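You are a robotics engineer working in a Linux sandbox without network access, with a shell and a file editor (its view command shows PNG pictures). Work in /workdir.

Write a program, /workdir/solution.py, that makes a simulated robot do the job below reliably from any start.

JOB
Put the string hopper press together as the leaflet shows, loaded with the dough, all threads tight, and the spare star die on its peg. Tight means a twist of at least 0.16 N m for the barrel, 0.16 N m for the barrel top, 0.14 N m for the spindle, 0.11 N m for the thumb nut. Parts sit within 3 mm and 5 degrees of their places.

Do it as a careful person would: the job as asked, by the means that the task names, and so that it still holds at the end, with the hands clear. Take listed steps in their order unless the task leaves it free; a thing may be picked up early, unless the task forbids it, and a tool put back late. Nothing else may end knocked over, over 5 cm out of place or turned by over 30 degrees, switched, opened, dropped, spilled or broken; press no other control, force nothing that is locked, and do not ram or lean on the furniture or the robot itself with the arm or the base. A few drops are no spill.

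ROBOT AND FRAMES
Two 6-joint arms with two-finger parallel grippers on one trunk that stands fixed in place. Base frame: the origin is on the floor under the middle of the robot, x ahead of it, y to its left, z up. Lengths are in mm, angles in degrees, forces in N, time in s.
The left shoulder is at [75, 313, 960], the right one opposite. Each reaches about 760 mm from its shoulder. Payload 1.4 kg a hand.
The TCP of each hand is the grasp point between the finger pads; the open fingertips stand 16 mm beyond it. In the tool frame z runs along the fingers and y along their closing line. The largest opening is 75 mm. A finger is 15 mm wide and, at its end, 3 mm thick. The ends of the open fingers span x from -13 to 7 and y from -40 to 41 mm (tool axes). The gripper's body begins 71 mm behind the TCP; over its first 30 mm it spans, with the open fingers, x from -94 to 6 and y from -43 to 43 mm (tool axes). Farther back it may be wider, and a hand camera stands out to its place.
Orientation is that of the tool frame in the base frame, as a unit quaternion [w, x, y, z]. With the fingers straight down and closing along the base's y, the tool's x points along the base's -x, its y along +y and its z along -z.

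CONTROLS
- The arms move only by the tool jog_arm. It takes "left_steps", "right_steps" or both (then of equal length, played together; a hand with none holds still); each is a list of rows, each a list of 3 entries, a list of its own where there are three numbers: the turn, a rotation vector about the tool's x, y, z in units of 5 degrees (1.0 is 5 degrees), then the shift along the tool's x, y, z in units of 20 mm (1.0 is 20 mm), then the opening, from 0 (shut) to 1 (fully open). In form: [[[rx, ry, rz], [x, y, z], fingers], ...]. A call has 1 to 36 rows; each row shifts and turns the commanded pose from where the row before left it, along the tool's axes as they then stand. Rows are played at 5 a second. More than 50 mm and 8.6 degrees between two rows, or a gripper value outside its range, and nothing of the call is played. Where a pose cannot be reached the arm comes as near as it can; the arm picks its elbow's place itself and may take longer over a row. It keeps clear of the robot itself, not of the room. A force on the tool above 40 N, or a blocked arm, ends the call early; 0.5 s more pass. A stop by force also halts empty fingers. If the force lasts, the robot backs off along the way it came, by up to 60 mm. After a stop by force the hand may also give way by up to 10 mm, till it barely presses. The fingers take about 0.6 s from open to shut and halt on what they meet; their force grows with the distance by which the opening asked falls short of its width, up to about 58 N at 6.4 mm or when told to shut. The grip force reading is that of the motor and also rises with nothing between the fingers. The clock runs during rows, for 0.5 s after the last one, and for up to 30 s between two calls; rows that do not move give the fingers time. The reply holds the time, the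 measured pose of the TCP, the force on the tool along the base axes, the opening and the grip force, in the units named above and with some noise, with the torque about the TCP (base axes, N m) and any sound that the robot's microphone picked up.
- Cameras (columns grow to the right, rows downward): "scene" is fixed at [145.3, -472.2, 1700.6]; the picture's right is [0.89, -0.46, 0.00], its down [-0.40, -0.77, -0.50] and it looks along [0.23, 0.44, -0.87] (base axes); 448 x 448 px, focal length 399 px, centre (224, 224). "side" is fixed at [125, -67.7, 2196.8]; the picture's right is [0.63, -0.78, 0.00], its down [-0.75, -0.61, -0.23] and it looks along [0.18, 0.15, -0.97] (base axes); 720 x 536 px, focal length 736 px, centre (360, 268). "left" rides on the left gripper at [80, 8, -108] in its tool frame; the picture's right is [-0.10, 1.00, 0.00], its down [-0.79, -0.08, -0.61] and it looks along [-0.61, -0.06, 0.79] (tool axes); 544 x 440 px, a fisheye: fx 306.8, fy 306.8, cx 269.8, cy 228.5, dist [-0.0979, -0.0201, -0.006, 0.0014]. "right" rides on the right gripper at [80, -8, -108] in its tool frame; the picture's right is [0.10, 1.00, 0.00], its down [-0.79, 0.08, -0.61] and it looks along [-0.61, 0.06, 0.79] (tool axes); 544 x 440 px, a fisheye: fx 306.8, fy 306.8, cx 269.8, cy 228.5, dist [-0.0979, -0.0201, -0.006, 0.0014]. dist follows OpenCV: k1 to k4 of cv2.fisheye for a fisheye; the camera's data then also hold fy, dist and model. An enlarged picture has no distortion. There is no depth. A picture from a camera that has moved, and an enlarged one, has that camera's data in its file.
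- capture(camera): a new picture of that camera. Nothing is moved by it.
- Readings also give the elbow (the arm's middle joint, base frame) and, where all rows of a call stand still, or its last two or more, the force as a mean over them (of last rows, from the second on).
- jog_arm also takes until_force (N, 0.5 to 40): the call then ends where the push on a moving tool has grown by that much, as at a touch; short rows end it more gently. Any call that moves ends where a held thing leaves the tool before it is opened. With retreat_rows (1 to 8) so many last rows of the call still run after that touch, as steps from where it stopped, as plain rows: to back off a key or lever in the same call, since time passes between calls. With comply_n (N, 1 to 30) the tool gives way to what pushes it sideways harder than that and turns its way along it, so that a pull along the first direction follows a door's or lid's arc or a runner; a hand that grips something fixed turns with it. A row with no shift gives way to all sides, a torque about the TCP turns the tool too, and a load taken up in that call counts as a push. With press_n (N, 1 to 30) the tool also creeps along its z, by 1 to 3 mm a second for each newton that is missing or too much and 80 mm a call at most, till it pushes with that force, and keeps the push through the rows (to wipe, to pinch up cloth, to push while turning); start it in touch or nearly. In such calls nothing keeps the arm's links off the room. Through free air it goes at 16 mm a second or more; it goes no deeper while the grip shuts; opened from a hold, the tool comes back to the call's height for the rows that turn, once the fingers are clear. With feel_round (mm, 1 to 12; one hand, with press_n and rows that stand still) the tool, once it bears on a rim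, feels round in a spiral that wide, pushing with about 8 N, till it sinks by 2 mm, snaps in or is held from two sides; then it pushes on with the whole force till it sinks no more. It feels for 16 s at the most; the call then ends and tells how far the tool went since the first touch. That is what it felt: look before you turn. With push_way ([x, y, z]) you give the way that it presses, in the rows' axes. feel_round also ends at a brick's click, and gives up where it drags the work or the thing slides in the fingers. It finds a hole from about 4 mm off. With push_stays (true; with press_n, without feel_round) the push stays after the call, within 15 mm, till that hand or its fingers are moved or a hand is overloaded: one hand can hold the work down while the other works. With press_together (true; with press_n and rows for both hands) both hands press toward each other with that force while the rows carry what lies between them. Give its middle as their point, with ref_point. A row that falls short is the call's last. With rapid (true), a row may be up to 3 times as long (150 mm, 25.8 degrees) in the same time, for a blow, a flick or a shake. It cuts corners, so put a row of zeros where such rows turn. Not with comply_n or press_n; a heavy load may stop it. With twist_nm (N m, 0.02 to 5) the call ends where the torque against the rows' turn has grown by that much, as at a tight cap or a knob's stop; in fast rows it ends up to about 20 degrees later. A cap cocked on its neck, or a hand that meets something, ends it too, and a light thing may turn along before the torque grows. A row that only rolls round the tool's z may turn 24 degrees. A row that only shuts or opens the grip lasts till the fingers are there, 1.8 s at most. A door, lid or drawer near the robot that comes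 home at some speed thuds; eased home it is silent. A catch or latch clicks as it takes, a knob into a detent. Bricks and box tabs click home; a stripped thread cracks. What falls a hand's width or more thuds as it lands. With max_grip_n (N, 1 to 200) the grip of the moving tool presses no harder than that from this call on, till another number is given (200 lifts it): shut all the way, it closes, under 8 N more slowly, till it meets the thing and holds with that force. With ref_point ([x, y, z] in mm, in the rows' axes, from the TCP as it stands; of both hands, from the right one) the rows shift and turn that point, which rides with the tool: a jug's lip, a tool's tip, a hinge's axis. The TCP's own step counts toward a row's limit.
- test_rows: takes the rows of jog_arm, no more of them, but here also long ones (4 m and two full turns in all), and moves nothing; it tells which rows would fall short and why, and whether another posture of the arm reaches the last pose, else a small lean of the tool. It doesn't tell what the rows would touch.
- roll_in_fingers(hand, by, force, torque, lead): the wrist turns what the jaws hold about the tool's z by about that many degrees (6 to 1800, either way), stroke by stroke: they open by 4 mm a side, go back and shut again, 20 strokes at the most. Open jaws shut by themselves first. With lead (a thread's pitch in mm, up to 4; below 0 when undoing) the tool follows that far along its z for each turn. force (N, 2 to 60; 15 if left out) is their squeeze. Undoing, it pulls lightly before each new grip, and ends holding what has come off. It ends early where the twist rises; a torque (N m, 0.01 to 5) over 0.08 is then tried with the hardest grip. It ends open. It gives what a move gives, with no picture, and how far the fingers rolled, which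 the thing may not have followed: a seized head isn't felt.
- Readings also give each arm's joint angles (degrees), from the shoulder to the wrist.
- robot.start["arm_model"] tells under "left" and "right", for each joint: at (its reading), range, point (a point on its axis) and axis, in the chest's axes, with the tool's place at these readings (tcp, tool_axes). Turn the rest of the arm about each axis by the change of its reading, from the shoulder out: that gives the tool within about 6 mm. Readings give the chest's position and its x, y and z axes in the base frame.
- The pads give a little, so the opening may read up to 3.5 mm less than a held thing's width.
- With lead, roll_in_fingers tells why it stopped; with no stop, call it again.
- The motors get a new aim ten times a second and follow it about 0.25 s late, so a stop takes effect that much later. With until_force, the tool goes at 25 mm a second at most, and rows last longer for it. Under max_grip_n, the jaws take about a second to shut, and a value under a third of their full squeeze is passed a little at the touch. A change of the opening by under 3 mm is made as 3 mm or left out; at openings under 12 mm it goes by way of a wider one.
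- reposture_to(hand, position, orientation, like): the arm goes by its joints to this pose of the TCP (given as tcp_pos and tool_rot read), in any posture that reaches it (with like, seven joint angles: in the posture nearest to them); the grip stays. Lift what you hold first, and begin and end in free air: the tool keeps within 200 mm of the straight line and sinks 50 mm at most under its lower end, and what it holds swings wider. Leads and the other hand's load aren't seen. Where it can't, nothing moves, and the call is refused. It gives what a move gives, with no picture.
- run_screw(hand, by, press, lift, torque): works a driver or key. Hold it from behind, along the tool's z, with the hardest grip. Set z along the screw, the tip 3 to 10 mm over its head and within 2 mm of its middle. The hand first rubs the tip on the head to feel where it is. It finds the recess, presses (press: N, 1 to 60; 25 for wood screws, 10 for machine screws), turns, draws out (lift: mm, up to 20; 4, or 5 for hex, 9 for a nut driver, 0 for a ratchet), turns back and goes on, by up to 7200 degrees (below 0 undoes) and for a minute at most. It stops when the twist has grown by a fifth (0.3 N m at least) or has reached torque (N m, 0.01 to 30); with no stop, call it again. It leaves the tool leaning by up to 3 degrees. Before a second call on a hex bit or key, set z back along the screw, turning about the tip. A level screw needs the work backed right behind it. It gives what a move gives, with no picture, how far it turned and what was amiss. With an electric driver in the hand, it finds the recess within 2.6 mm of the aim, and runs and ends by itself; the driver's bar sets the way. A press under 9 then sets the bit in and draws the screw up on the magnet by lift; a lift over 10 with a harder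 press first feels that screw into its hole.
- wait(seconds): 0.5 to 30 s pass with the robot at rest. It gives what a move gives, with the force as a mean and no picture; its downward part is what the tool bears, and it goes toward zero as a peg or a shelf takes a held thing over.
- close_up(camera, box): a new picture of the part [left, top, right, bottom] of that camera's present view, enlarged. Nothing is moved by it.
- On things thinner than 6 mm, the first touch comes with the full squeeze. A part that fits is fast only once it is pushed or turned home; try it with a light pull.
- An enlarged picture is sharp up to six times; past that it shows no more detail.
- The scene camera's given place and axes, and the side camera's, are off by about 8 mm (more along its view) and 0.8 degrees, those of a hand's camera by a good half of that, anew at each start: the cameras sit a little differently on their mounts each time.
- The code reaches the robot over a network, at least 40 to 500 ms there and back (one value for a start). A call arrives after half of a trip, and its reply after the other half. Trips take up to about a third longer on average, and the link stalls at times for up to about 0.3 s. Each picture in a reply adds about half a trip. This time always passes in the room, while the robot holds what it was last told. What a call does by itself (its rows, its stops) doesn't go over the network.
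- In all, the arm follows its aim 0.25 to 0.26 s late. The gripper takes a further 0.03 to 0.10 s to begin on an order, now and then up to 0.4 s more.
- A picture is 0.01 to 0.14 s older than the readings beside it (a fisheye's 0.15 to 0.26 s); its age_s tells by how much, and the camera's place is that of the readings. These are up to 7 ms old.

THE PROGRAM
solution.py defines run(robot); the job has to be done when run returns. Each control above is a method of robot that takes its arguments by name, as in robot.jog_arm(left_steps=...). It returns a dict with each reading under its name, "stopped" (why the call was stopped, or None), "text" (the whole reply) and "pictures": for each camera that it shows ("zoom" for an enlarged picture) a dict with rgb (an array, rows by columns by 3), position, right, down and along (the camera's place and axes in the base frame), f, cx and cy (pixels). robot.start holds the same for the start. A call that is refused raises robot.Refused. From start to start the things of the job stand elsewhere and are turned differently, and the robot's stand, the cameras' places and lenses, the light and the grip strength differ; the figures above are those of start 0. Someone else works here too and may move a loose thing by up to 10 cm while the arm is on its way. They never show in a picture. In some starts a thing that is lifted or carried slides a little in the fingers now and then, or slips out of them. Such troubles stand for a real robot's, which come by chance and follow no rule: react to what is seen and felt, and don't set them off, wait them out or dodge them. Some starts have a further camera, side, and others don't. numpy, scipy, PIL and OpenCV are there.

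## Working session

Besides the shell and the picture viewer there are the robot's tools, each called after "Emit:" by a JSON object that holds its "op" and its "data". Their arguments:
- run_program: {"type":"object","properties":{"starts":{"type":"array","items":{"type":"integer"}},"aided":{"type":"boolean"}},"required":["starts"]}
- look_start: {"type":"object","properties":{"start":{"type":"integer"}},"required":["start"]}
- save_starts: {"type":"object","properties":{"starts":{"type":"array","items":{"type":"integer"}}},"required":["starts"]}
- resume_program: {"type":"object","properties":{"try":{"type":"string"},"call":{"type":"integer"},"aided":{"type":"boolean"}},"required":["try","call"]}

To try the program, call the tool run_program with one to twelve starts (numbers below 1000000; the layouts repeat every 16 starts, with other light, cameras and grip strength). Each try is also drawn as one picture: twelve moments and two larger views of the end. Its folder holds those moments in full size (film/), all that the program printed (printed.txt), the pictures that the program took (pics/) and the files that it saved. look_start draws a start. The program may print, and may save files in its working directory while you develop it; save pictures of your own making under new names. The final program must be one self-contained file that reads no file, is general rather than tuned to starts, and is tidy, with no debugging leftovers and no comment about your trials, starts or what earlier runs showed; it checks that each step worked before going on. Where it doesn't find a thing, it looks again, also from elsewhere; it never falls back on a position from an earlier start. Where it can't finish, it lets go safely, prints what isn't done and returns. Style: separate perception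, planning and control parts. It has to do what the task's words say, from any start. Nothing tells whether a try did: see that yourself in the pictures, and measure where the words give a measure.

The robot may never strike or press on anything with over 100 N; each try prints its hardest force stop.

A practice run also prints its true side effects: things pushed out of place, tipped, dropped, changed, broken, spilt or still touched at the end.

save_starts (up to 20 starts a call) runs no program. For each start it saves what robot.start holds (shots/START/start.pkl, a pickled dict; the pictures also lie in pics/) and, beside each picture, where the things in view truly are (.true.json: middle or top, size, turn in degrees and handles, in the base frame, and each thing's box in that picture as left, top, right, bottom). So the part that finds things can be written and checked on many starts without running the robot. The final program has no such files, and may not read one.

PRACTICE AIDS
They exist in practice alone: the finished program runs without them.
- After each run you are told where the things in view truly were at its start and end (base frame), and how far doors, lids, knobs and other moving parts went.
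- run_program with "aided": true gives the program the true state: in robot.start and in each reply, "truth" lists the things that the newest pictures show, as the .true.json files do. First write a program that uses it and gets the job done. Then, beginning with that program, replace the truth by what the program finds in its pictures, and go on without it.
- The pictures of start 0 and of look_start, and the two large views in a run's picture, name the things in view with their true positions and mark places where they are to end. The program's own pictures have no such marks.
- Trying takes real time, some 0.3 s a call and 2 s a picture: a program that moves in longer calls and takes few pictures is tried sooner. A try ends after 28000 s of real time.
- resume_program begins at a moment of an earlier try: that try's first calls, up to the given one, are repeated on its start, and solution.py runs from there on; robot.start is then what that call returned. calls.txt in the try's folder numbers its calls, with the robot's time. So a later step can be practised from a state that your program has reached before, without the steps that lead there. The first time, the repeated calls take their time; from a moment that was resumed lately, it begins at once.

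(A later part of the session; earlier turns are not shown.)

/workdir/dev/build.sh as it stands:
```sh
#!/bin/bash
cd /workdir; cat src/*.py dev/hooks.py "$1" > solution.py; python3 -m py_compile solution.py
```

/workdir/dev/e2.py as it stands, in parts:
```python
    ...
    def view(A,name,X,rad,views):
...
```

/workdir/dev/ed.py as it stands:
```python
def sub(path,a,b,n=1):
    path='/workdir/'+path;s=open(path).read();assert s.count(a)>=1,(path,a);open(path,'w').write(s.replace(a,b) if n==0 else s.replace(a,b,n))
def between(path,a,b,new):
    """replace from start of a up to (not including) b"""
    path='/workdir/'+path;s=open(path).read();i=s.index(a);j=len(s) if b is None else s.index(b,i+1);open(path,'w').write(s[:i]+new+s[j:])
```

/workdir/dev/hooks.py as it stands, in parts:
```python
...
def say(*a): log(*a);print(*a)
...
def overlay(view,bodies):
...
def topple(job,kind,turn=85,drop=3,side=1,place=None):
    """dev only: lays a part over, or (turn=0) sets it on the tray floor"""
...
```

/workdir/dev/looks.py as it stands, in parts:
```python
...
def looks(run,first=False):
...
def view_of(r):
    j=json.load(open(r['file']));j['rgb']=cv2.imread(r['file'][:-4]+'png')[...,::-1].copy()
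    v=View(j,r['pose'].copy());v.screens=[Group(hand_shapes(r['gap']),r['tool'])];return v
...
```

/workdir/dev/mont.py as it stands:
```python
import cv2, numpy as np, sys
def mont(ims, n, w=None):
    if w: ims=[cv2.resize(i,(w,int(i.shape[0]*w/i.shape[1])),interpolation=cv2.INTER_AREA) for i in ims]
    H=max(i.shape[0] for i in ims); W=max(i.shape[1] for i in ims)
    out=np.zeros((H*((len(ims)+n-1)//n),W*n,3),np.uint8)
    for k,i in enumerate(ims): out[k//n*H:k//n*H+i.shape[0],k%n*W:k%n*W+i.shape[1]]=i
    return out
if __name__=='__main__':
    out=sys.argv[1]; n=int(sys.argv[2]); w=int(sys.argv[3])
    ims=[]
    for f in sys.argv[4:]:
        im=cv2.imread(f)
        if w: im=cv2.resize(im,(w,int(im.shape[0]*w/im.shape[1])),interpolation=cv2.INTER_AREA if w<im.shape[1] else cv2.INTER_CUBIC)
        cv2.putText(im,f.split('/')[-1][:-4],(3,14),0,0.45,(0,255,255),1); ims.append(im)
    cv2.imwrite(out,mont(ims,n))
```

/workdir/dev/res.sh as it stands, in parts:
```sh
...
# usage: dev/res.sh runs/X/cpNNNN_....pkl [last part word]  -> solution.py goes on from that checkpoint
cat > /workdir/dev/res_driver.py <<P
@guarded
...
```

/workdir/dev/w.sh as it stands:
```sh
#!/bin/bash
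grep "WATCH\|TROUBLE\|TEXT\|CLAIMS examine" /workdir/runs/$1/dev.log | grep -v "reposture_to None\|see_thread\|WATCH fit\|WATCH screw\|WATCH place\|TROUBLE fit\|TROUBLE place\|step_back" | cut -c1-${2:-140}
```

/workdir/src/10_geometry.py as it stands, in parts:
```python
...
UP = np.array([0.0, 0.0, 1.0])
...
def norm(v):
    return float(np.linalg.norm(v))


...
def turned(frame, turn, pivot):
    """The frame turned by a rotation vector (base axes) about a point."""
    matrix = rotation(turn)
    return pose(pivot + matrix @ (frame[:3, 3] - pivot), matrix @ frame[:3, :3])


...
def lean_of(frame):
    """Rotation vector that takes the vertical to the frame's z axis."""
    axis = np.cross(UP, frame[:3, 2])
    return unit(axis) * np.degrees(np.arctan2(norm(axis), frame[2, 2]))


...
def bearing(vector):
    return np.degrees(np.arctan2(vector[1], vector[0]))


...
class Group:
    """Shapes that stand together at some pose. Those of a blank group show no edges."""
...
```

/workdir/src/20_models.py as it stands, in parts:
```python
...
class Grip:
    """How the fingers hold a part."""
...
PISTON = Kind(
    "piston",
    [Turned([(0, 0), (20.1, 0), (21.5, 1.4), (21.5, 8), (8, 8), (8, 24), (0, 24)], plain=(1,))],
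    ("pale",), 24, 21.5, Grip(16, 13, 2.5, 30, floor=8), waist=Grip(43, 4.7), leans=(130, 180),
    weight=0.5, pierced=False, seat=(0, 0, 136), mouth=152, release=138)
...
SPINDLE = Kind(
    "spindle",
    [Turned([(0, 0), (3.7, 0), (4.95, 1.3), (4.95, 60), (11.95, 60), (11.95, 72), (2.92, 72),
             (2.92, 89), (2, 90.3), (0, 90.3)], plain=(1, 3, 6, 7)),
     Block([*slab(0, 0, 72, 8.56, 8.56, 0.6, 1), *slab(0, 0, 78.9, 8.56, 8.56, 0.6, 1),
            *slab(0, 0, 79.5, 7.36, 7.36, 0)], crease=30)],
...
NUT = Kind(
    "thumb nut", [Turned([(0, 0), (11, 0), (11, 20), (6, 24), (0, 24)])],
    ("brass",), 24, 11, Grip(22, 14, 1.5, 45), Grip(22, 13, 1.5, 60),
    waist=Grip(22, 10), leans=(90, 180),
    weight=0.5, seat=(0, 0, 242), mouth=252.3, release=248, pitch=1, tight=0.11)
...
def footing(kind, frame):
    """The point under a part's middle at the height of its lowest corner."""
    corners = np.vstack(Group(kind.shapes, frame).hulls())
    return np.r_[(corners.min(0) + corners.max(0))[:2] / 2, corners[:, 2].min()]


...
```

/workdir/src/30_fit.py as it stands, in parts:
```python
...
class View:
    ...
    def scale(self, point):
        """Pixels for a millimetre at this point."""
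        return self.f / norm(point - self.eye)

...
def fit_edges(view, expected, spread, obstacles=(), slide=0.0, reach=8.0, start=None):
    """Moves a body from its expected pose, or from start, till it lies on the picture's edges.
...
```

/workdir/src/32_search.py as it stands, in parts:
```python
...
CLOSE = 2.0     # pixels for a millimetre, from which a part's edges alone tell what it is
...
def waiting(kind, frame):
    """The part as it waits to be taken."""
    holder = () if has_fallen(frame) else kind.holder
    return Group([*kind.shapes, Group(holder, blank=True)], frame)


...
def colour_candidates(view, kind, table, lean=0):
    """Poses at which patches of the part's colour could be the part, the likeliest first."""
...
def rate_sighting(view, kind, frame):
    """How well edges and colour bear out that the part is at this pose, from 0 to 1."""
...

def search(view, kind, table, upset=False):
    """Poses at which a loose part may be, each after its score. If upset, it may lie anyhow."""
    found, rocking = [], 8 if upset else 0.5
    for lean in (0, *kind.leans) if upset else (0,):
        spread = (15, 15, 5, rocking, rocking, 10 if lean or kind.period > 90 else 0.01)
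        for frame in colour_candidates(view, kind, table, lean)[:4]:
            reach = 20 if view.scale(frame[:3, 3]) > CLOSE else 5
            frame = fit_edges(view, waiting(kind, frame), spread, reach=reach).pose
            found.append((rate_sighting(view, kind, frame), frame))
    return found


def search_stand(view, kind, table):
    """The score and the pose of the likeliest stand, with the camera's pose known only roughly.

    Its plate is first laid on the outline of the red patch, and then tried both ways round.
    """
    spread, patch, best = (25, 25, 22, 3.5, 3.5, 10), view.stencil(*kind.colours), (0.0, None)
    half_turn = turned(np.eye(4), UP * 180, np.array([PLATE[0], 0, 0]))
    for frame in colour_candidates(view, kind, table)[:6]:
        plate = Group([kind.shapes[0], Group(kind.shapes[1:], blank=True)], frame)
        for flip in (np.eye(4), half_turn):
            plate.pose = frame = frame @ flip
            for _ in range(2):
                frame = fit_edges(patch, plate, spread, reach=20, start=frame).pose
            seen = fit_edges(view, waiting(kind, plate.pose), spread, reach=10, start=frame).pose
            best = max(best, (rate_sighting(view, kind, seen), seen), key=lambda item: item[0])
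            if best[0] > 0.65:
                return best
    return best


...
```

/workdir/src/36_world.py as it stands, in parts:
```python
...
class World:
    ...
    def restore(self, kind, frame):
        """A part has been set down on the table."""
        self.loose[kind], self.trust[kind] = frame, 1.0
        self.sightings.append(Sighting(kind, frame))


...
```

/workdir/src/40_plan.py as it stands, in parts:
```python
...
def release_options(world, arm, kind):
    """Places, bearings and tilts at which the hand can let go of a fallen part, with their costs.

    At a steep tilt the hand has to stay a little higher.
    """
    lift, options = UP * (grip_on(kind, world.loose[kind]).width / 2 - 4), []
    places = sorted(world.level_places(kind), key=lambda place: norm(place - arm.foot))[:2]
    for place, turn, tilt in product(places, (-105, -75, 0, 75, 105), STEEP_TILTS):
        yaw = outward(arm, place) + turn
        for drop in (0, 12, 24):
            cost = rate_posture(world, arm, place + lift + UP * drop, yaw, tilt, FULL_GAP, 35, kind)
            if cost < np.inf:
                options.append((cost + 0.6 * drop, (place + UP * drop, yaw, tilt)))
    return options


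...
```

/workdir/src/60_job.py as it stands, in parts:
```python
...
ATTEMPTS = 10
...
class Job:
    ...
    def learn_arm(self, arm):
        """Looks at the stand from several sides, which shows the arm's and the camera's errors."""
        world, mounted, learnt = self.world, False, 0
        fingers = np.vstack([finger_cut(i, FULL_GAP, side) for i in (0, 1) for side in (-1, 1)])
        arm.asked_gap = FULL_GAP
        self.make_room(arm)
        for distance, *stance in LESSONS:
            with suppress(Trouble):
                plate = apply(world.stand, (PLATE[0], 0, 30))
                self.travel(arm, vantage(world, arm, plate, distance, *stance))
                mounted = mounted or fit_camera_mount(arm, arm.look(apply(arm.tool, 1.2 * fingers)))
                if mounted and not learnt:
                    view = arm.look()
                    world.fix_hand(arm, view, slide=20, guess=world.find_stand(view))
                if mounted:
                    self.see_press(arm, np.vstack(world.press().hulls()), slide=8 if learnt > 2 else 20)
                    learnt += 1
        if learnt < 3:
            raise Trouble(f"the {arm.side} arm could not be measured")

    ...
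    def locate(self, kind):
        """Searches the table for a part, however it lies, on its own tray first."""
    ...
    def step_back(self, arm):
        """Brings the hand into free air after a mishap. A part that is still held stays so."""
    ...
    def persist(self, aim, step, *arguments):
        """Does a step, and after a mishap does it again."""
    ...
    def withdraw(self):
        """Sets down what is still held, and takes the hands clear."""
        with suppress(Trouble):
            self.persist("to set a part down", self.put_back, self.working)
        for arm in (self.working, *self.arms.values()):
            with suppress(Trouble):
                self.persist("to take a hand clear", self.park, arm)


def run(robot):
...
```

Emit:
{"op": "resume_program", "data": {"try": "055_start35", "call": 105, "aided": true}}

```text
start 35: the program ran to its end; ended at 1306 s after 714 calls; force stops 0; side effects: press die is still touched; picture: runs/060_start35/film.png
truly, at the start (base frame, mm): press stand middle [533.0, 50.0, 761.0], turned -33.0 degrees; brass die middle [496.0, 263.0, 735.0], turned -86.0 degrees; star die middle [488.0, 367.0, 735.0], turned -86.0 degrees; dough roll middle [564.0, 280.0, 751.0], turned -79.0 degrees; piston middle [434.0, -164.0, 736.0], turned -88.0 degrees; cross handle middle [511.0, -210.0, 731.0], turned -88.0 degrees; barrel middle [589.0, -157.0, 765.0], turned -88.0 degrees; barrel top middle [652.0, 296.0, 742.0], turned -42.0 degrees; spindle middle [594.0, -262.0, 769.0], turned -88.0 degrees; thumb nut middle [439.0, -269.0, 736.0], turned -88.0 degrees; parts tray middle [512.0, -220.0, 733.0], turned -88.0 degrees; yellow t-shirt middle [582.0, 650.0, 742.0], its own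 corners (two of the hem, then the upper outer ends) [[531.0, 626.0, 723.0], [586.0, 656.0, 722.0], [615.0, 588.0, 721.0], [538.0, 765.0, 721.0]], the middle of its top edge [628.0, 685.0, 722.0], 22% lying open; parts tray middle [556.0, 328.0, 727.0], turned -86.0 degrees
truly, at the end (base frame, mm): press stand middle [436.0, 26.0, 761.0], turned -47.0 degrees; brass die middle [306.0, 405.0, 950.0], turned -95.0 degrees; star die middle [393.0, 73.0, 741.0], turned 115.0 degrees; dough roll middle [564.0, 280.0, 751.0], turned -79.0 degrees; piston middle [438.0, -175.0, 736.0], turned -60.0 degrees; cross handle middle [512.0, -211.0, 731.0], turned -88.0 degrees; barrel middle [442.0, -275.0, 765.0], turned -90.0 degrees; barrel top middle [652.0, 296.0, 742.0], turned -42.0 degrees; spindle middle [594.0, -262.0, 769.0], turned -88.0 degrees; thumb nut middle [440.0, -278.0, 736.0], turned -117.0 degrees; parts tray middle [556.0, 327.0, 727.0], turned -86.0 degrees; parts tray middle [512.0, -221.0, 733.0], turned -88.0 degrees; yellow t-shirt middle [582.0, 650.0, 742.0], its own corners (two of the hem, then the upper outer ends) [[531.0, 626.0, 723.0], [586.0, 656.0, 722.0], [615.0, 588.0, 721.0], [538.0, 765.0, 721.0]], the middle of its top edge [628.0, 685.0, 722.0], 22% lying open
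Attempt 1 hold piston failed: the piston is not where it was.
Attempt 1 hold thumb nut failed: the thumb nut does not stay upright.
Attempt 1 topple failed: a pose is out of reach.
Attempt 2 topple failed: a pose is out of reach.
Attempt 3 topple failed: the brass die is not to be seen.
Stopped brass die it was not possible topple
calls 819
```

```bash
cd /workdir; dev/w.sh 060_start35 | head -90
```

```text
[119] WATCH take piston  off [ -22. -173.] z 18 yaw -41 tilt 1 stand [453.   8.] -47 
[138] WATCH put_back piston  off [ -31. -159.] z -11 yaw 95 tilt 131 stand [453.   8.] -47 
[141] WATCH toppled piston 45 -40 [ 458. -140.  738.] ([422.0, -151.0, 738.0], [709.0, 767.0], 48.0, 131)
[151] CLAIMS examine piston 0.89 lean 128 bearing 130 at [ 431. -147.  718.] ([422.0, -151.0, 738.0], [709.0, 767.0], 48.0, 131)
[151] WATCH locate piston  off [ -31. -159.] z -11 yaw 95 tilt 131 stand [453.   8.] -47 
[151] WATCH plan_righting piston right lean 128 grasp 108 -35 release [ 458. -140.  726.] -75 50 left 43
[176] WATCH take piston  off [ -33. -160.] z 4 yaw 93 tilt 131 stand [453.   8.] -47 
[187] WATCH put_back piston  off [ -18. -165.] z 4 yaw -111 tilt 0 stand [453.   8.] -47 
[191] CLAIMS examine piston 0.75 lean 174 bearing -140 at [ 441. -148.  719.] ([435.0, -157.0, 736.0], [724.0, 748.0], -158.0, 0)
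[191] WATCH locate piston  off [ -18. -165.] z 4 yaw -111 tilt 0 stand [453.   8.] -47 
[191] WATCH plan_righting piston right lean -174 grasp 0 40 release [ 458. -140.  714.] 75 -10 left -124
[201] TROUBLE take piston the piston is not where it was ([435.0, -157.0, 736.0], [724.0, 748.0], -158.0, 0)
[208] CLAIMS examine piston 0.78 lean 174 bearing -150 at [ 440. -148.  719.] ([435.0, -157.0, 736.0], [724.0, 748.0], -158.0, 0)
[208] WATCH locate piston  off [ -18. -165.] z 4 yaw -111 tilt 0 stand [453.   8.] -47 
[208] WATCH plan_righting piston right lean -175 grasp -30 40 release [ 458. -140.  714.] 75 -10 left -125
[248] WATCH take piston  off [ -21. -166.] z 18 yaw -111 tilt 1 stand [453.   8.] -47 
[268] WATCH put_back piston  off [ -17. -184.] z 4 yaw -11 tilt 0 stand [453.   8.] -47 
[272] CLAIMS examine piston 0.74 lean 0 bearing 0 at [ 447. -161.  719.] ([436.0, -176.0, 736.0], [724.0, 748.0], -58.0, 0)
[272] WATCH locate piston  off [ -17. -184.] z 4 yaw -11 tilt 0 stand [453.   8.] -47 
[281] WATCH take piston  off [ -21. -184.] z 18 yaw -11 tilt 1 stand [453.   8.] -47 
[281] WATCH HELD piston ([432.0, -176.0, 750.0], [738.0, 763.0], -58.0, 1)
[297] WATCH put_back piston  off [ -17. -184.] z 4 yaw -11 tilt 0 stand [453.   8.] -47 
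[314] WATCH take thumb nut  off [ -14. -277.] z 21 yaw -41 tilt 1 stand [453.   8.] -47 
[323] WATCH put_back thumb nut  off [ -47. -147.] z 1 yaw 94 tilt 90 stand [453.   8.] -47 
[326] WATCH toppled thumb nut 45 -35 [ 458. -140.  738.] ([406.0, -139.0, 735.0], [721.0, 748.0], 47.0, 90)
[330] CLAIMS examine thumb nut 0.89 lean 91 bearing -37 at [ 412. -128.  720.] ([406.0, -139.0, 735.0], [721.0, 748.0], 47.0, 90)
[330] WATCH locate thumb nut  off [ -47. -147.] z 1 yaw 94 tilt 90 stand [453.   8.] -47 
[330] WATCH plan_righting thumb nut right lean 91 grasp -64 -25 release [ 458. -140.  738.] -75 50 left 16
[357] WATCH take thumb nut  off [ -49. -148.] z 17 yaw 94 tilt 90 stand [453.   8.] -47 
[379] WATCH put_back thumb nut  off [ -27. -119.] z 1 yaw 50 tilt 90 stand [453.   8.] -47 
[383] CLAIMS examine thumb nut 0.91 lean 92 bearing -82 at [431. -97. 718.] ([426.0, -111.0, 735.0], [721.0, 748.0], 3.0, 90)
[383] WATCH locate thumb nut  off [ -27. -119.] z 1 yaw 50 tilt 90 stand [453.   8.] -47 
[383] WATCH plan_righting thumb nut right lean -92 grasp 67 45 release [ 460. -247.  731.] -105 -35 left -12
[399] WATCH take thumb nut  off [ -30. -120.] z 17 yaw 50 tilt 90 stand [453.   8.] -47 
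[413] WATCH put_back thumb nut  off [ -13. -307.] z 1 yaw -130 tilt 90 stand [453.   8.] -47 
[417] CLAIMS examine thumb nut 0.91 lean 90 bearing -81 at [ 460. -282.  719.] ([440.0, -299.0, 735.0], [721.0, 748.0], -177.0, 90)
[417] WATCH locate thumb nut  off [ -13. -307.] z 1 yaw -130 tilt 90 stand [453.   8.] -47 
[417] WATCH plan_righting thumb nut right lean 90 grasp -85 -30 release [ 458. -140.  738.] -75 50 left 10
[432] WATCH take thumb nut  off [ -15. -306.] z 17 yaw -129 tilt 90 stand [453.   8.] -47 
[454] WATCH put_back thumb nut  off [  -0. -120.] z 1 yaw 53 tilt 90 stand [453.   8.] -47 
[458] CLAIMS examine thumb nut 0.94 lean 92 bearing -78 at [458. -96. 716.] ([453.0, -112.0, 735.0], [721.0, 748.0], 6.0, 90)
[458] WATCH locate thumb nut  off [  -0. -120.] z 1 yaw 53 tilt 90 stand [453.   8.] -47 
[458] WATCH plan_righting thumb nut right lean -92 grasp 72 40 release [ 460. -247.  731.] -105 -35 left -17
[472] WATCH take thumb nut  off [  -3. -121.] z 15 yaw 57 tilt 89 stand [453.   8.] -47 
[491] WATCH put_back thumb nut  off [ -10. -285.] z 4 yaw -70 tilt 0 stand [453.   8.] -47 
[495] CLAIMS examine thumb nut 0.95 lean 0 bearing 0 at [ 462. -261.  714.] ([443.0, -277.0, 736.0], [724.0, 748.0], -117.0, 0)
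[495] WATCH locate thumb nut  off [ -10. -285.] z 4 yaw -70 tilt 0 stand [453.   8.] -47 
[509] WATCH take thumb nut  off [ -13. -286.] z 19 yaw -71 tilt 0 stand [453.   8.] -47 
[511] WATCH HELD thumb nut ([437.0, -278.0, 798.0], [786.0, 810.0], -117.0, 1)
[521] WATCH put_back thumb nut  off [ -13. -286.] z 4 yaw -71 tilt 0 stand [453.   8.] -47 
[537] WATCH take barrel  off [ 132. -166.] z 16 yaw -41 tilt 1 stand [453.   8.] -47 
[550] WATCH put_back barrel  off [ -57. -291.] z -1 yaw 134 tilt 94 stand [453.   8.] -47 
[553] WATCH toppled barrel 45 -40 [ 460. -247.  731.] ([398.0, -283.0, 753.0], [718.0, 789.0], 52.0, 94)
[556] WATCH locate barrel  off [ -55. -291.] z -2 yaw 99 tilt 94 stand [453.   8.] -47 
[556] WATCH plan_righting barrel right lean -94 grasp -79 50 release [ 460. -247.  719.] -105 -35 left -9
[587] WATCH take barrel  off [ -58. -292.] z 13 yaw 81 tilt 94 stand [453.   8.] -47 
[606] WATCH put_back barrel  off [  -9. -284.] z 4 yaw -43 tilt 0 stand [453.   8.] -47 
[610] CLAIMS examine barrel 0.98 lean 0 bearing 0 at [ 464. -259.  712.] ([444.0, -276.0, 765.0], [724.0, 806.0], -90.0, 0)
[610] WATCH locate barrel  off [  -9. -284.] z 4 yaw -43 tilt 0 stand [453.   8.] -47 
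[619] WATCH take barrel  off [ -13. -285.] z 19 yaw -43 tilt 1 stand [453.   8.] -47 
[619] WATCH HELD barrel ([440.0, -277.0, 781.0], [739.0, 822.0], -90.0, 1)
[643] WATCH put_back barrel  off [ -11. -283.] z 4 yaw -43 tilt 0 stand [453.   8.] -47 
[656] WATCH take star die  off [ 94. 294.] z 30 yaw -39 tilt 0 stand [453.   8.] -47 
[680] WATCH put_back star die  off [116. 239.] z 4 yaw -46 tilt 0 stand [453.   8.] -47 
[683] WATCH toppled star die 10 10 [510. 335. 723.] ([508.0, 312.0, 725.0], [724.0, 727.0], -93.0, 0)
[687] CLAIMS examine star die 0.87 lean 0 bearing 0 at [511. 337. 726.] ([508.0, 312.0, 725.0], [724.0, 727.0], -93.0, 0)
[687] WATCH locate star die  off [116. 239.] z 4 yaw -46 tilt 0 stand [453.   8.] -47 
[725] WATCH take star die  off [115. 241.] z 18 yaw -44 tilt 1 stand [453.   8.] -47 
[728] WATCH bring star die  off [-0.  5.] z 38 yaw 162 tilt 4 stand [453.   8.] -47 -45.659646676860916
[738] WATCH put_in star die  off [1. 0.] z 21 yaw 162 tilt 0 stand [453.   8.] -47 
[741] WATCH confirm star die est z 19.8 off [1. 0.] z 20 yaw 162 tilt 0 stand [453.   8.] -47 
[754] WATCH take brass die  off [ 42. 261.] z 30 yaw -45 tilt 0 stand [453.   8.] -47 
[754] TROUBLE put_back brass die a pose is out of reach ([495.0, 269.0, 752.0], [750.0, 753.0], -92.0, 0)
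[756] TEXT jog_arm stopped in row 5 (left hand): the held thing left the tool; the commanded pose is now the measured one ['stopped in row 5
[761] CLAIMS examine brass die 0.98 lean 0 bearing 0 at [499. 294. 731.] ([491.0, 270.0, 735.0], [734.0, 737.0], -91.0, 0)
[761] WATCH locate brass die  off [ 38. 262.] z 14 yaw -44 tilt 0 stand [453.   8.] -47 
[778] WATCH take brass die  off [ 37. 261.] z 30 yaw -44 tilt 0 stand [453.   8.] -47 
[778] TROUBLE put_back brass die a pose is out of reach ([490.0, 269.0, 752.0], [750.0, 754.0], -91.0, 0)
[812] TROUBLE locate brass die the brass die is not to be seen ([307.0, 405.0, 950.0], [948.0, 952.0], -95.0, 0)
[817] WATCH put_back None  None 
```

```bash
cd /workdir; cat > /tmp/e.py <<'P'
import sys; sys.path.insert(0,'/workdir/dev')
from ed import *
sub('src/20_models.py','leans=(130, 180),','leans=(130,),')
sub('src/20_models.py','waist=Grip(22, 10), leans=(90, 180),','waist=Grip(22, 10), leans=(90,),')
between('src/32_search.py','def search(view, kind, table, upset=False):','def search_stand','''def search(view, kind, table, upset=False):
    """Poses at which a loose part may be, each after its score. If upset, it may lie anyhow."""
    found, rocking = [], 8 if upset else 0.5
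    for lean in (0, *kind.leans) if upset else (0,):
        spread = (15, 15, 5, rocking, rocking, 10 if lean or kind.period > 90 else 0.01)
        frames = colour_candidates(view, kind, table, lean)[:4]
        if lean % 180:      # its colour hardly tells which way round a lying part is
            frames += [turned(frame, UP * 180, footing(kind, frame)) for frame in frames[:2]]
        for frame in frames:
            reach = 20 if view.scale(frame[:3, 3]) > CLOSE else 5
            frame = fit_edges(view, waiting(kind, frame), spread, reach=reach).pose
            found.append((rate_sighting(view, kind, frame) * (0.92 if lean else 1), frame))
    return found


''')
sub('src/60_job.py','''        with suppress(Trouble):
            self.persist("to set a part down", self.put_back, self.working)
        for arm in (self.working, *self.arms.values()):
            with suppress(Trouble):
''','''        for arm in (self.working, *self.arms.values()):
            with suppress(Trouble):
                self.persist("to set a part down", self.put_back, arm)
            with suppress(Trouble):
''')
P
python3 /tmp/e.py; cd dev; cat > t24.py <<'P'
from looks import *
R=looks('060_start35')
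for n,k in ((151,PISTON),(191,PISTON),(208,PISTON),(272,PISTON),(330,NUT),(383,NUT),(417,NUT),(458,NUT),(495,NUT)):
    r=R[n];v=view_of(r);F=sorted(search(v,k,r['stand'][2,3],True),key=lambda x:-x[0])
    print(n,k.name,[(round(s,2),round(norm(lean_of(p))),round(bearing(p[:3,2]))) for s,p in F[:6]])
    cv2.imwrite('/tmp/a%d.jpg'%n,overlay(v,[Group(k.shapes,F[0][1])]))
P
python3 t24.py; python3 mont.py /tmp/m.jpg 5 300 /tmp/a{151,191,208,272,330,383,417,458,495}.jpg
```

```text
151 piston [(np.float64(0.82), 128, 130), (np.float64(0.81), 128, 130), (np.float64(0.59), 133, 21), (np.float64(0.52), 133, 22), (np.float64(0.26), 4, -134), (np.float64(0.25), 4, -69)]
191 piston [(np.float64(0.74), 3, -26), (np.float64(0.74), 3, -26), (np.float64(0.73), 3, -26), (np.float64(0.59), 130, -59), (np.float64(0.56), 132, 38), (np.float64(0.55), 128, 76)]
208 piston [(np.float64(0.77), 3, -23), (np.float64(0.77), 3, -23), (np.float64(0.57), 1, -169), (np.float64(0.48), 131, 22), (np.float64(0.41), 132, 77), (np.float64(0.38), 135, 81)]
272 piston [(np.float64(0.74), 3, -25), (np.float64(0.74), 3, -25), (np.float64(0.74), 3, -25), (np.float64(0.6), 134, 34), (np.float64(0.55), 137, 27), (np.float64(0.51), 136, 24)]
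330 thumb nut [(np.float64(0.82), 92, -37), (np.float64(0.82), 92, -38), (np.float64(0.71), 88, 143), (np.float64(0.65), 88, 142), (np.float64(0.58), 87, 143), (np.float64(0.52), 5, -155)]
383 thumb nut [(np.float64(0.86), 92, -83), (np.float64(0.83), 93, -83), (np.float64(0.71), 91, -80), (np.float64(0.69), 91, 97), (np.float64(0.68), 91, 97), (np.float64(0.58), 2, 149)]
417 thumb nut [(np.float64(0.86), 91, -82), (np.float64(0.84), 91, -82), (np.float64(0.63), 86, -84), (np.float64(0.52), 5, 123), (np.float64(0.36), 95, 97), (np.float64(0.32), 90, 91)]
458 thumb nut [(np.float64(0.86), 92, -79), (np.float64(0.83), 92, -79), (np.float64(0.72), 91, 100), (np.float64(0.7), 91, 101), (np.float64(0.69), 91, 100), (np.float64(0.6), 94, 109)]
495 thumb nut [(np.float64(0.95), 2, -25), (np.float64(0.42), 91, -22), (np.float64(0.41), 90, 0), (np.float64(0.4), 89, 168), (np.float64(0.39), 98, 156), (np.float64(0.33), 98, -11)]
```

View /tmp/m.jpg

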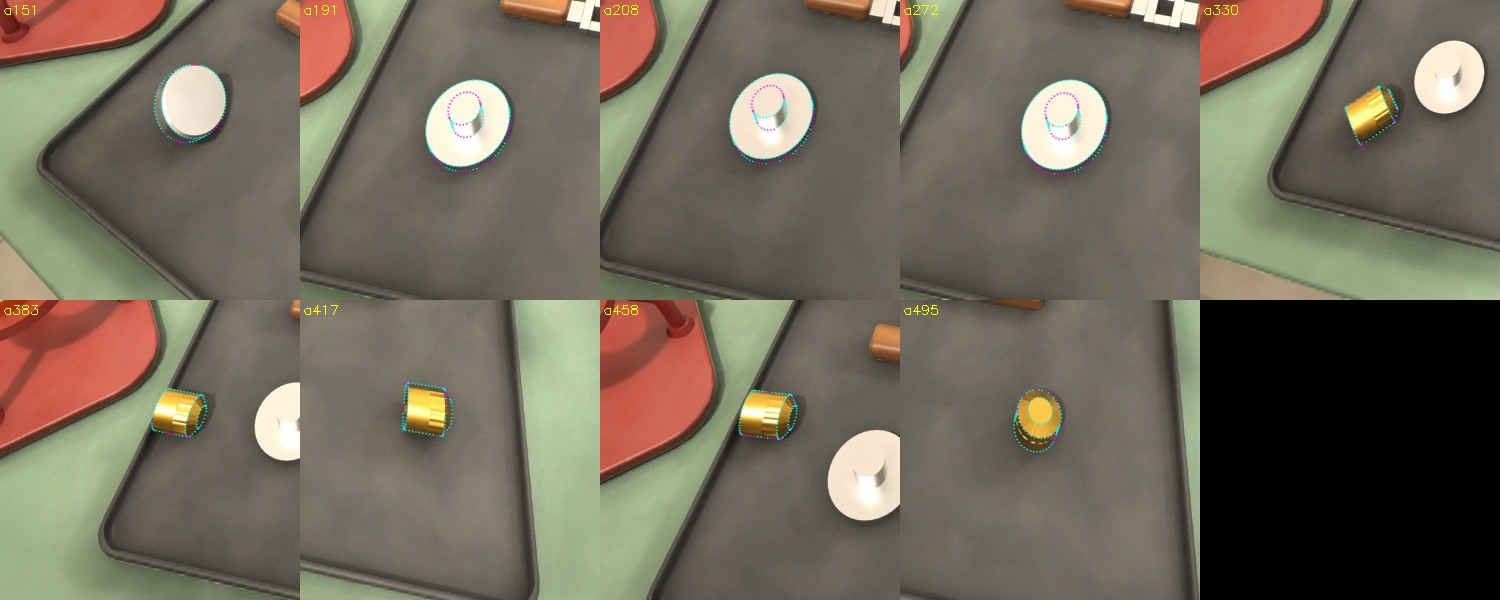

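```bash
cd /workdir; cat > /tmp/e.py <<'P'
import sys; sys.path.insert(0,'/workdir/dev')
from ed import *
sub('src/40_plan.py','for drop in (0, 12, 24):','for drop in (-3, 9, 21):')
sub('src/40_plan.py','options.append((cost + 0.6 * drop, (place + UP * drop, yaw, tilt)))','options.append((cost + 25 * drop / kind.radius, (place + UP * drop, yaw, tilt)))')
P
python3 /tmp/e.py; ls runs/057_start35 | grep cp; cat > dev/x62.py <<'P'
@guarded
def run(robot):
    global ATTEMPTS;ATTEMPTS=4
    job=restore(robot,'/workdir/runs/057_start35/cp0766_fit_top.pkl' if os.path.exists('/workdir/runs/057_start35/cp0766_fit_top.pkl') else '/workdir/runs/057_start35/cp0765_fit_top.pkl');w=job.world
    k=SPINDLE
    def go():
        if k not in w.loose: job.locate(k)
        topple(job,k,turn=80,side=-1)
    try:
        job.persist('topple',go);w.tried.clear()
        job.persist('fit '+k.name,job.fit,k)
    except (Trouble,robot.Refused) as t: say('Stopped',k.name,t);job.step_back(job.working)
    job.withdraw();say('calls',CALLS[0])
P
dev/build.sh dev/x62.py; tail -5 runs/057_start35/calls.txt
```

```text
cp0615_take_top.pkl
cp0648_take_top.pkl
cp0688_take_top.pkl
cp0702_place_top.pkl
cp0766_fit_top.pkl
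764 1215.6 s jog_arm
765 1215.7 s close_up
766 1218.0 s jog_arm
767 1218.8 s reposture_to
768 1223.0 s jog_arm
```

Emit:
{"op": "resume_program", "data": {"try": "057_start35", "call": 766, "aided": true}}

```text
start 35: the program ran to its end; ended at 1834 s after 337 calls; force stops 0; side effects: none; picture: runs/061_start35/film.png
truly, at the start (base frame, mm): press stand middle [533.0, 50.0, 761.0], turned -33.0 degrees; brass die middle [496.0, 263.0, 735.0], turned -86.0 degrees; star die middle [488.0, 367.0, 735.0], turned -86.0 degrees; dough roll middle [564.0, 280.0, 751.0], turned -79.0 degrees; piston middle [434.0, -164.0, 736.0], turned -88.0 degrees; cross handle middle [511.0, -210.0, 731.0], turned -88.0 degrees; barrel middle [589.0, -157.0, 765.0], turned -88.0 degrees; barrel top middle [652.0, 296.0, 742.0], turned -42.0 degrees; spindle middle [594.0, -262.0, 769.0], turned -88.0 degrees; thumb nut middle [439.0, -269.0, 736.0], turned -88.0 degrees; parts tray middle [512.0, -220.0, 733.0], turned -88.0 degrees; yellow t-shirt middle [582.0, 650.0, 742.0], its own corners (two of the hem, then the upper outer ends) [[531.0, 626.0, 723.0], [586.0, 656.0, 722.0], [615.0, 588.0, 721.0], [538.0, 765.0, 721.0]], the middle of its top edge [628.0, 685.0, 722.0], 22% lying open; parts tray middle [556.0, 328.0, 727.0], turned -86.0 degrees
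truly, at the end (base frame, mm): press stand middle [437.0, 27.0, 761.0], turned -47.0 degrees; star die middle [392.0, 73.0, 741.0], turned -129.0 degrees; piston middle [454.0, 8.0, 868.0], turned -100.0 degrees; cross handle middle [511.0, -210.0, 731.0], turned -88.0 degrees; barrel middle [454.0, 8.0, 831.0], turned -20.0 degrees; barrel top middle [454.0, 8.0, 880.0], turned 156.0 degrees; spindle middle [454.0, 8.0, 927.0], turned 133.0 degrees; thumb nut middle [439.0, -268.0, 736.0], turned -88.0 degrees; parts tray middle [556.0, 327.0, 727.0], turned -86.0 degrees; parts tray middle [512.0, -220.0, 733.0], turned -88.0 degrees; yellow t-shirt middle [582.0, 650.0, 742.0], its own corners (two of the hem, then the upper outer ends) [[531.0, 626.0, 723.0], [586.0, 656.0, 722.0], [615.0, 588.0, 721.0], [538.0, 765.0, 721.0]], the middle of its top edge [628.0, 685.0, 722.0], 22% lying open
Attempt 1 fit spindle failed: the spindle is not where it was.
calls 1103
```

```bash
cd /workdir; dev/w.sh 061_start35 | head -60
```

```text
[783] WATCH take spindle  off [ 140. -270.] z 36 yaw -41 tilt 1 stand [453.   8.] -47 
[786] TEXT jog_arm None ['the right forearm leant on something, up to 13 N']
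[787] TEXT jog_arm None ['the right forearm leant on something, up to 12 N']
[788] TEXT jog_arm None ['the right forearm leant on something, up to 12 N']
[789] TEXT jog_arm None ['the right forearm leant on something, up to 13 N']
[790] TEXT jog_arm None ['the right forearm leant on something, up to 14 N']
[791] TEXT jog_arm None ['the right forearm leant on something, up to 16 N']
[792] TEXT jog_arm None ['the right forearm leant on something, up to 31 N', 'hardest press of base, trunk or arm so far: 31 N']
[793] TEXT jog_arm None ['the right forearm leant on something, up to 29 N', 'hardest press of base, trunk or arm so far: 31 N']
[794] TEXT jog_arm None ['the right forearm leant on something, up to 30 N', 'hardest press of base, trunk or arm so far: 31 N']
[795] TEXT jog_arm None ['the right forearm leant on something, up to 30 N', 'hardest press of base, trunk or arm so far: 31 N']
[796] TEXT jog_arm None ['the right forearm leant on something, up to 18 N', 'hardest press of base, trunk or arm so far: 31 N']
[797] TEXT jog_arm None ['the right forearm leant on something, up to 19 N', 'hardest press of base, trunk or arm so far: 31 N']
[798] TEXT jog_arm None ['the right forearm leant on something, up to 20 N', 'hardest press of base, trunk or arm so far: 31 N']
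[799] TEXT jog_arm None ['the right forearm leant on something, up to 20 N', 'hardest press of base, trunk or arm so far: 31 N']
[800] TEXT jog_arm None ['the right forearm leant on something, up to 20 N', 'hardest press of base, trunk or arm so far: 31 N']
[801] TEXT jog_arm None ['the right forearm leant on something, up to 22 N', 'hardest press of base, trunk or arm so far: 31 N']
[802] TEXT jog_arm None ['the right forearm leant on something, up to 27 N', 'hardest press of base, trunk or arm so far: 31 N']
[803] TEXT jog_arm None ['the right forearm leant on something, up to 27 N', 'hardest press of base, trunk or arm so far: 31 N']
[804] TEXT jog_arm None ['the right forearm leant on something, up to 28 N', 'hardest press of base, trunk or arm so far: 31 N']
[805] TEXT jog_arm None ['the right forearm leant on something, up to 27 N', 'hardest press of base, trunk or arm so far: 31 N']
[806] TEXT jog_arm None ['the right forearm leant on something, up to 9 N', 'hardest press of base, trunk or arm so far: 31 N']
[807] TEXT jog_arm None ['the right forearm leant on something, up to 6 N', 'hardest press of base, trunk or arm so far: 31 N']
[807] WATCH put_back spindle  off [  -0. -157.] z -5 yaw 81 tilt 83 stand [453.   8.] -47 
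[809] TEXT jog_arm None ['hardest press of base, trunk or arm so far: 31 N']
[810] WATCH toppled spindle 45 -30 [ 464. -140.  721.] ([453.0, -149.0, 734.0], [715.0, 754.0], 34.0, 83)
[812] TEXT jog_arm None ['hardest press of base, trunk or arm so far: 31 N']
[814] CLAIMS examine spindle 0.25 lean 0 bearing 0 at [ 390. -466.  725.] ([453.0, -149.0, 734.0], [715.0, 754.0], 34.0, 83)
[816] TEXT jog_arm None ['hardest press of base, trunk or arm so far: 31 N']
[819] TEXT jog_arm None ['hardest press of base, trunk or arm so far: 31 N']
[822] TEXT jog_arm None ['hardest press of base, trunk or arm so far: 31 N']
[825] TEXT jog_arm None ['hardest press of base, trunk or arm so far: 31 N']
[827] CLAIMS examine spindle 0.58 lean 84 bearing 131 at [ 484. -126.  724.] ([453.0, -149.0, 734.0], [715.0, 754.0], 34.0, 83)
[827] WATCH locate spindle  off [  -0. -157.] z -5 yaw 81 tilt 83 stand [453.   8.] -47 
[827] WATCH plan_righting spindle right lean -84 grasp -65 -10 release [ 464. -140.  721.] -75 -10 left -84
[829] TEXT jog_arm None ['hardest press of base, trunk or arm so far: 31 N']
[831] TEXT jog_arm None ['hardest press of base, trunk or arm so far: 31 N']
[833] TEXT jog_arm None ['hardest press of base, trunk or arm so far: 31 N']
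[834] TEXT jog_arm None ['hardest press of base, trunk or arm so far: 31 N']
[837] TEXT jog_arm None ['hardest press of base, trunk or arm so far: 31 N']
[838] TEXT jog_arm None ['hardest press of base, trunk or arm so far: 31 N']
[838] WATCH take spindle  off [  -1. -158.] z 26 yaw 81 tilt 83 stand [453.   8.] -47 
[839] TEXT jog_arm None ['hardest press of base, trunk or arm so far: 31 N']
[840] TEXT jog_arm None ['hardest press of base, trunk or arm so far: 31 N']
[841] TEXT jog_arm None ['hardest press of base, trunk or arm so far: 31 N']
[842] TEXT jog_arm None ['hardest press of base, trunk or arm so far: 31 N']
[843] TEXT jog_arm None ['hardest press of base, trunk or arm so far: 31 N']
[844] TEXT jog_arm None ['hardest press of base, trunk or arm so far: 31 N']
[845] TEXT jog_arm None ['hardest press of base, trunk or arm so far: 31 N']
[846] TEXT jog_arm None ['hardest press of base, trunk or arm so far: 31 N']
[847] TEXT jog_arm None ['hardest press of base, trunk or arm so far: 31 N']
[848] TEXT jog_arm None ['hardest press of base, trunk or arm so far: 31 N']
[849] TEXT jog_arm None ['hardest press of base, trunk or arm so far: 31 N']
[850] TEXT jog_arm None ['hardest press of base, trunk or arm so far: 31 N']
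[851] TEXT jog_arm None ['hardest press of base, trunk or arm so far: 31 N']
[851] WATCH put_back spindle  off [  -8. -170.] z -6 yaw 77 tilt 83 stand [453.   8.] -47 
[853] TEXT jog_arm None ['hardest press of base, trunk or arm so far: 31 N']
[856] TEXT jog_arm None ['hardest press of base, trunk or arm so far: 31 N']
[859] TEXT jog_arm None ['hardest press of base, trunk or arm so far: 31 N']
[861] CLAIMS examine spindle 0.70 lean 80 bearing 124 at [ 450. -154.  722.] ([445.0, -162.0, 734.0], [714.0, 754.0], 30.0, 83)
```

```bash
cd /workdir; sed -i 's/grep -v "reposture_to None/grep -v "None \\[.hardest press\\|reposture_to None/' dev/w.sh; dev/w.sh 061_start35 | grep -v "leant" | tail -32; grep '^\[\(785\|786\|792\|804\|807\),' runs/061_start35/raw.log | cut -c1-160; grep -l leant runs/*/dev.log; ls runs/061_start35/film; grep '^\[\(785\|786\|792\)\] r' runs/061_start35/dev.log | cut -c1-220
```

```text
[783] WATCH take spindle  off [ 140. -270.] z 36 yaw -41 tilt 1 stand [453.   8.] -47 
[807] WATCH put_back spindle  off [  -0. -157.] z -5 yaw 81 tilt 83 stand [453.   8.] -47 
[810] WATCH toppled spindle 45 -30 [ 464. -140.  721.] ([453.0, -149.0, 734.0], [715.0, 754.0], 34.0, 83)
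[814] CLAIMS examine spindle 0.25 lean 0 bearing 0 at [ 390. -466.  725.] ([453.0, -149.0, 734.0], [715.0, 754.0], 34.0, 83)
[827] CLAIMS examine spindle 0.58 lean 84 bearing 131 at [ 484. -126.  724.] ([453.0, -149.0, 734.0], [715.0, 754.0], 34.0, 83)
[827] WATCH locate spindle  off [  -0. -157.] z -5 yaw 81 tilt 83 stand [453.   8.] -47 
[827] WATCH plan_righting spindle right lean -84 grasp -65 -10 release [ 464. -140.  721.] -75 -10 left -84
[838] WATCH take spindle  off [  -1. -158.] z 26 yaw 81 tilt 83 stand [453.   8.] -47 
[851] WATCH put_back spindle  off [  -8. -170.] z -6 yaw 77 tilt 83 stand [453.   8.] -47 
[861] CLAIMS examine spindle 0.70 lean 80 bearing 124 at [ 450. -154.  722.] ([445.0, -162.0, 734.0], [714.0, 754.0], 30.0, 83)
[861] WATCH locate spindle  off [  -8. -170.] z -6 yaw 77 tilt 83 stand [453.   8.] -47 
[879] TROUBLE take spindle the spindle is not where it was ([466.0, -156.0, 734.0], [712.0, 756.0], 177.0, 83)
[886] CLAIMS examine spindle 0.70 lean 81 bearing 99 at [ 475. -140.  724.] ([468.0, -155.0, 734.0], [712.0, 756.0], -180.0, 83)
[886] WATCH locate spindle  off [  14. -164.] z -8 yaw -133 tilt 83 stand [454.   9.] -47 
[886] WATCH plan_righting spindle right lean 81 grasp 84 5 release [ 464. -140.  721.] 105 5 left 81
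[926] WATCH take spindle  off [  10. -166.] z 24 yaw -132 tilt 83 stand [454.   9.] -47 
[938] WATCH put_back spindle  off [  -7. -188.] z -8 yaw -103 tilt 83 stand [454.   9.] -47 
[942] CLAIMS examine spindle 0.68 lean 84 bearing 129 at [ 459. -166.  722.] ([447.0, -179.0, 734.0], [712.0, 756.0], -150.0, 83)
[942] WATCH locate spindle  off [  -7. -188.] z -8 yaw -103 tilt 83 stand [454.   9.] -47 
[957] WATCH take spindle  off [  -9. -189.] z 24 yaw -101 tilt 83 stand [454.   9.] -47 
[964] WATCH bring spindle  off [1. 1.] z 204 yaw -173 tilt 2 stand [454.   9.] -47 97.51170170302476
[1000] WATCH put_in spindle  off [ 2. -2.] z 176 yaw -173 tilt 2 stand [454.   9.] -47 
[1002] WATCH start_thread spindle  off [-0. -1.] z 173 yaw 63 tilt 0 stand [454.   9.] -47 1.0412720160738131
[1095] WATCH tighten spindle est z 162.4 off [-0. -1.] z 162 yaw -180 tilt 0 stand [454.   9.] -47 True
[1099] WATCH confirm spindle est z 162.0 off [-0. -1.] z 162 yaw -180 tilt 0 stand [454.   9.] -47 
[1101] WATCH put_back None  None 
[1103] WATCH put_back None  None 
[1103] WATCH put_back None  None 
[785, "right", "follow<travel", [39.1, 46.3, 0.0, 94.8, 46.1, 120.3, -88.7], [436.2, -151.4, 795.9], [0.165, 0.872, -0.409, 0.212], [39.131, 47.101, 94.711, 46.
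[786, "right", "follow<slide", [39.4, 47.6, 0.0, 94.2, 41.1, 120.6, -88.6], [449.3, -139.0, 788.4], [0.132, 0.869, -0.417, 0.23], [39.308, 51.101, 94.316, 41.71
[792, "right", "settle<put_back", [39.4, 47.7, 0.0, 93.9, 41.2, 120.7, -88.9], [450.2, -138.6, 788.3], [0.133, 0.87, -0.415, 0.23], [39.377, 52.021, 94.383, 43.
[804, "right", "settle<put_back", [39.3, 47.8, 0.0, 94.3, 40.2, 120.8, -88.9], [451.3, -138.5, 787.0], [0.129, 0.87, -0.416, 0.233], [39.28, 53.167, 95.045, 42.
[807, "right", "follow<slide", [41.3, 44.8, 0.0, 93.5, 45.1, 120.4, -86.6], [440.8, -127.9, 809.8], [0.128, 0.87, -0.416, 0.231], [41.647, 43.672, 93.061, 45.59
runs/061_start35/dev.log
00_866s.png
01_912s.png
02_1012s.png
03_1067s.png
04_1129s.png
05_1253s.png
06_1319s.png
07_1462s.png
08_1540s.png
09_1624s.png
10_1801s.png
11_1834s.png
[785] r follow<travel t1260 tip [ 452.5 -128.3  779.2] lag [ 0.03  1.03 -0.01 -0.12  0.61 -0.4 ] mv [ 34.43   4.47   0.49  41.6   29.94 -83.38] gap 23.0 36.8 f [-0.8 -0.6  1.9] m [0.04, 0.07, -0.05]
[786] r follow<slide t1262 tip [ 466.3 -115.1  773.4] lag [-0.07  3.72  0.28  0.59  0.57 -0.43] mv [ 0.28  1.32 -0.67 -5.05  0.28  0.08] gap 23.0 36.9 f [-6.5 -7.   7.9] m [0.17, -0.04, -0.04]
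[792] r settle<put_back t1269 tip [ 467.2 -114.8  773.3] lag [ 0.01  4.48  0.61  1.99 -0.01 -0.11] mv [-0.05  0.21 -0.61  0.5  -0.09  0.02] gap 23.0 36.9 f [-5.7 -6.   9.1] m [0.14, -0.19, 0.01]
```

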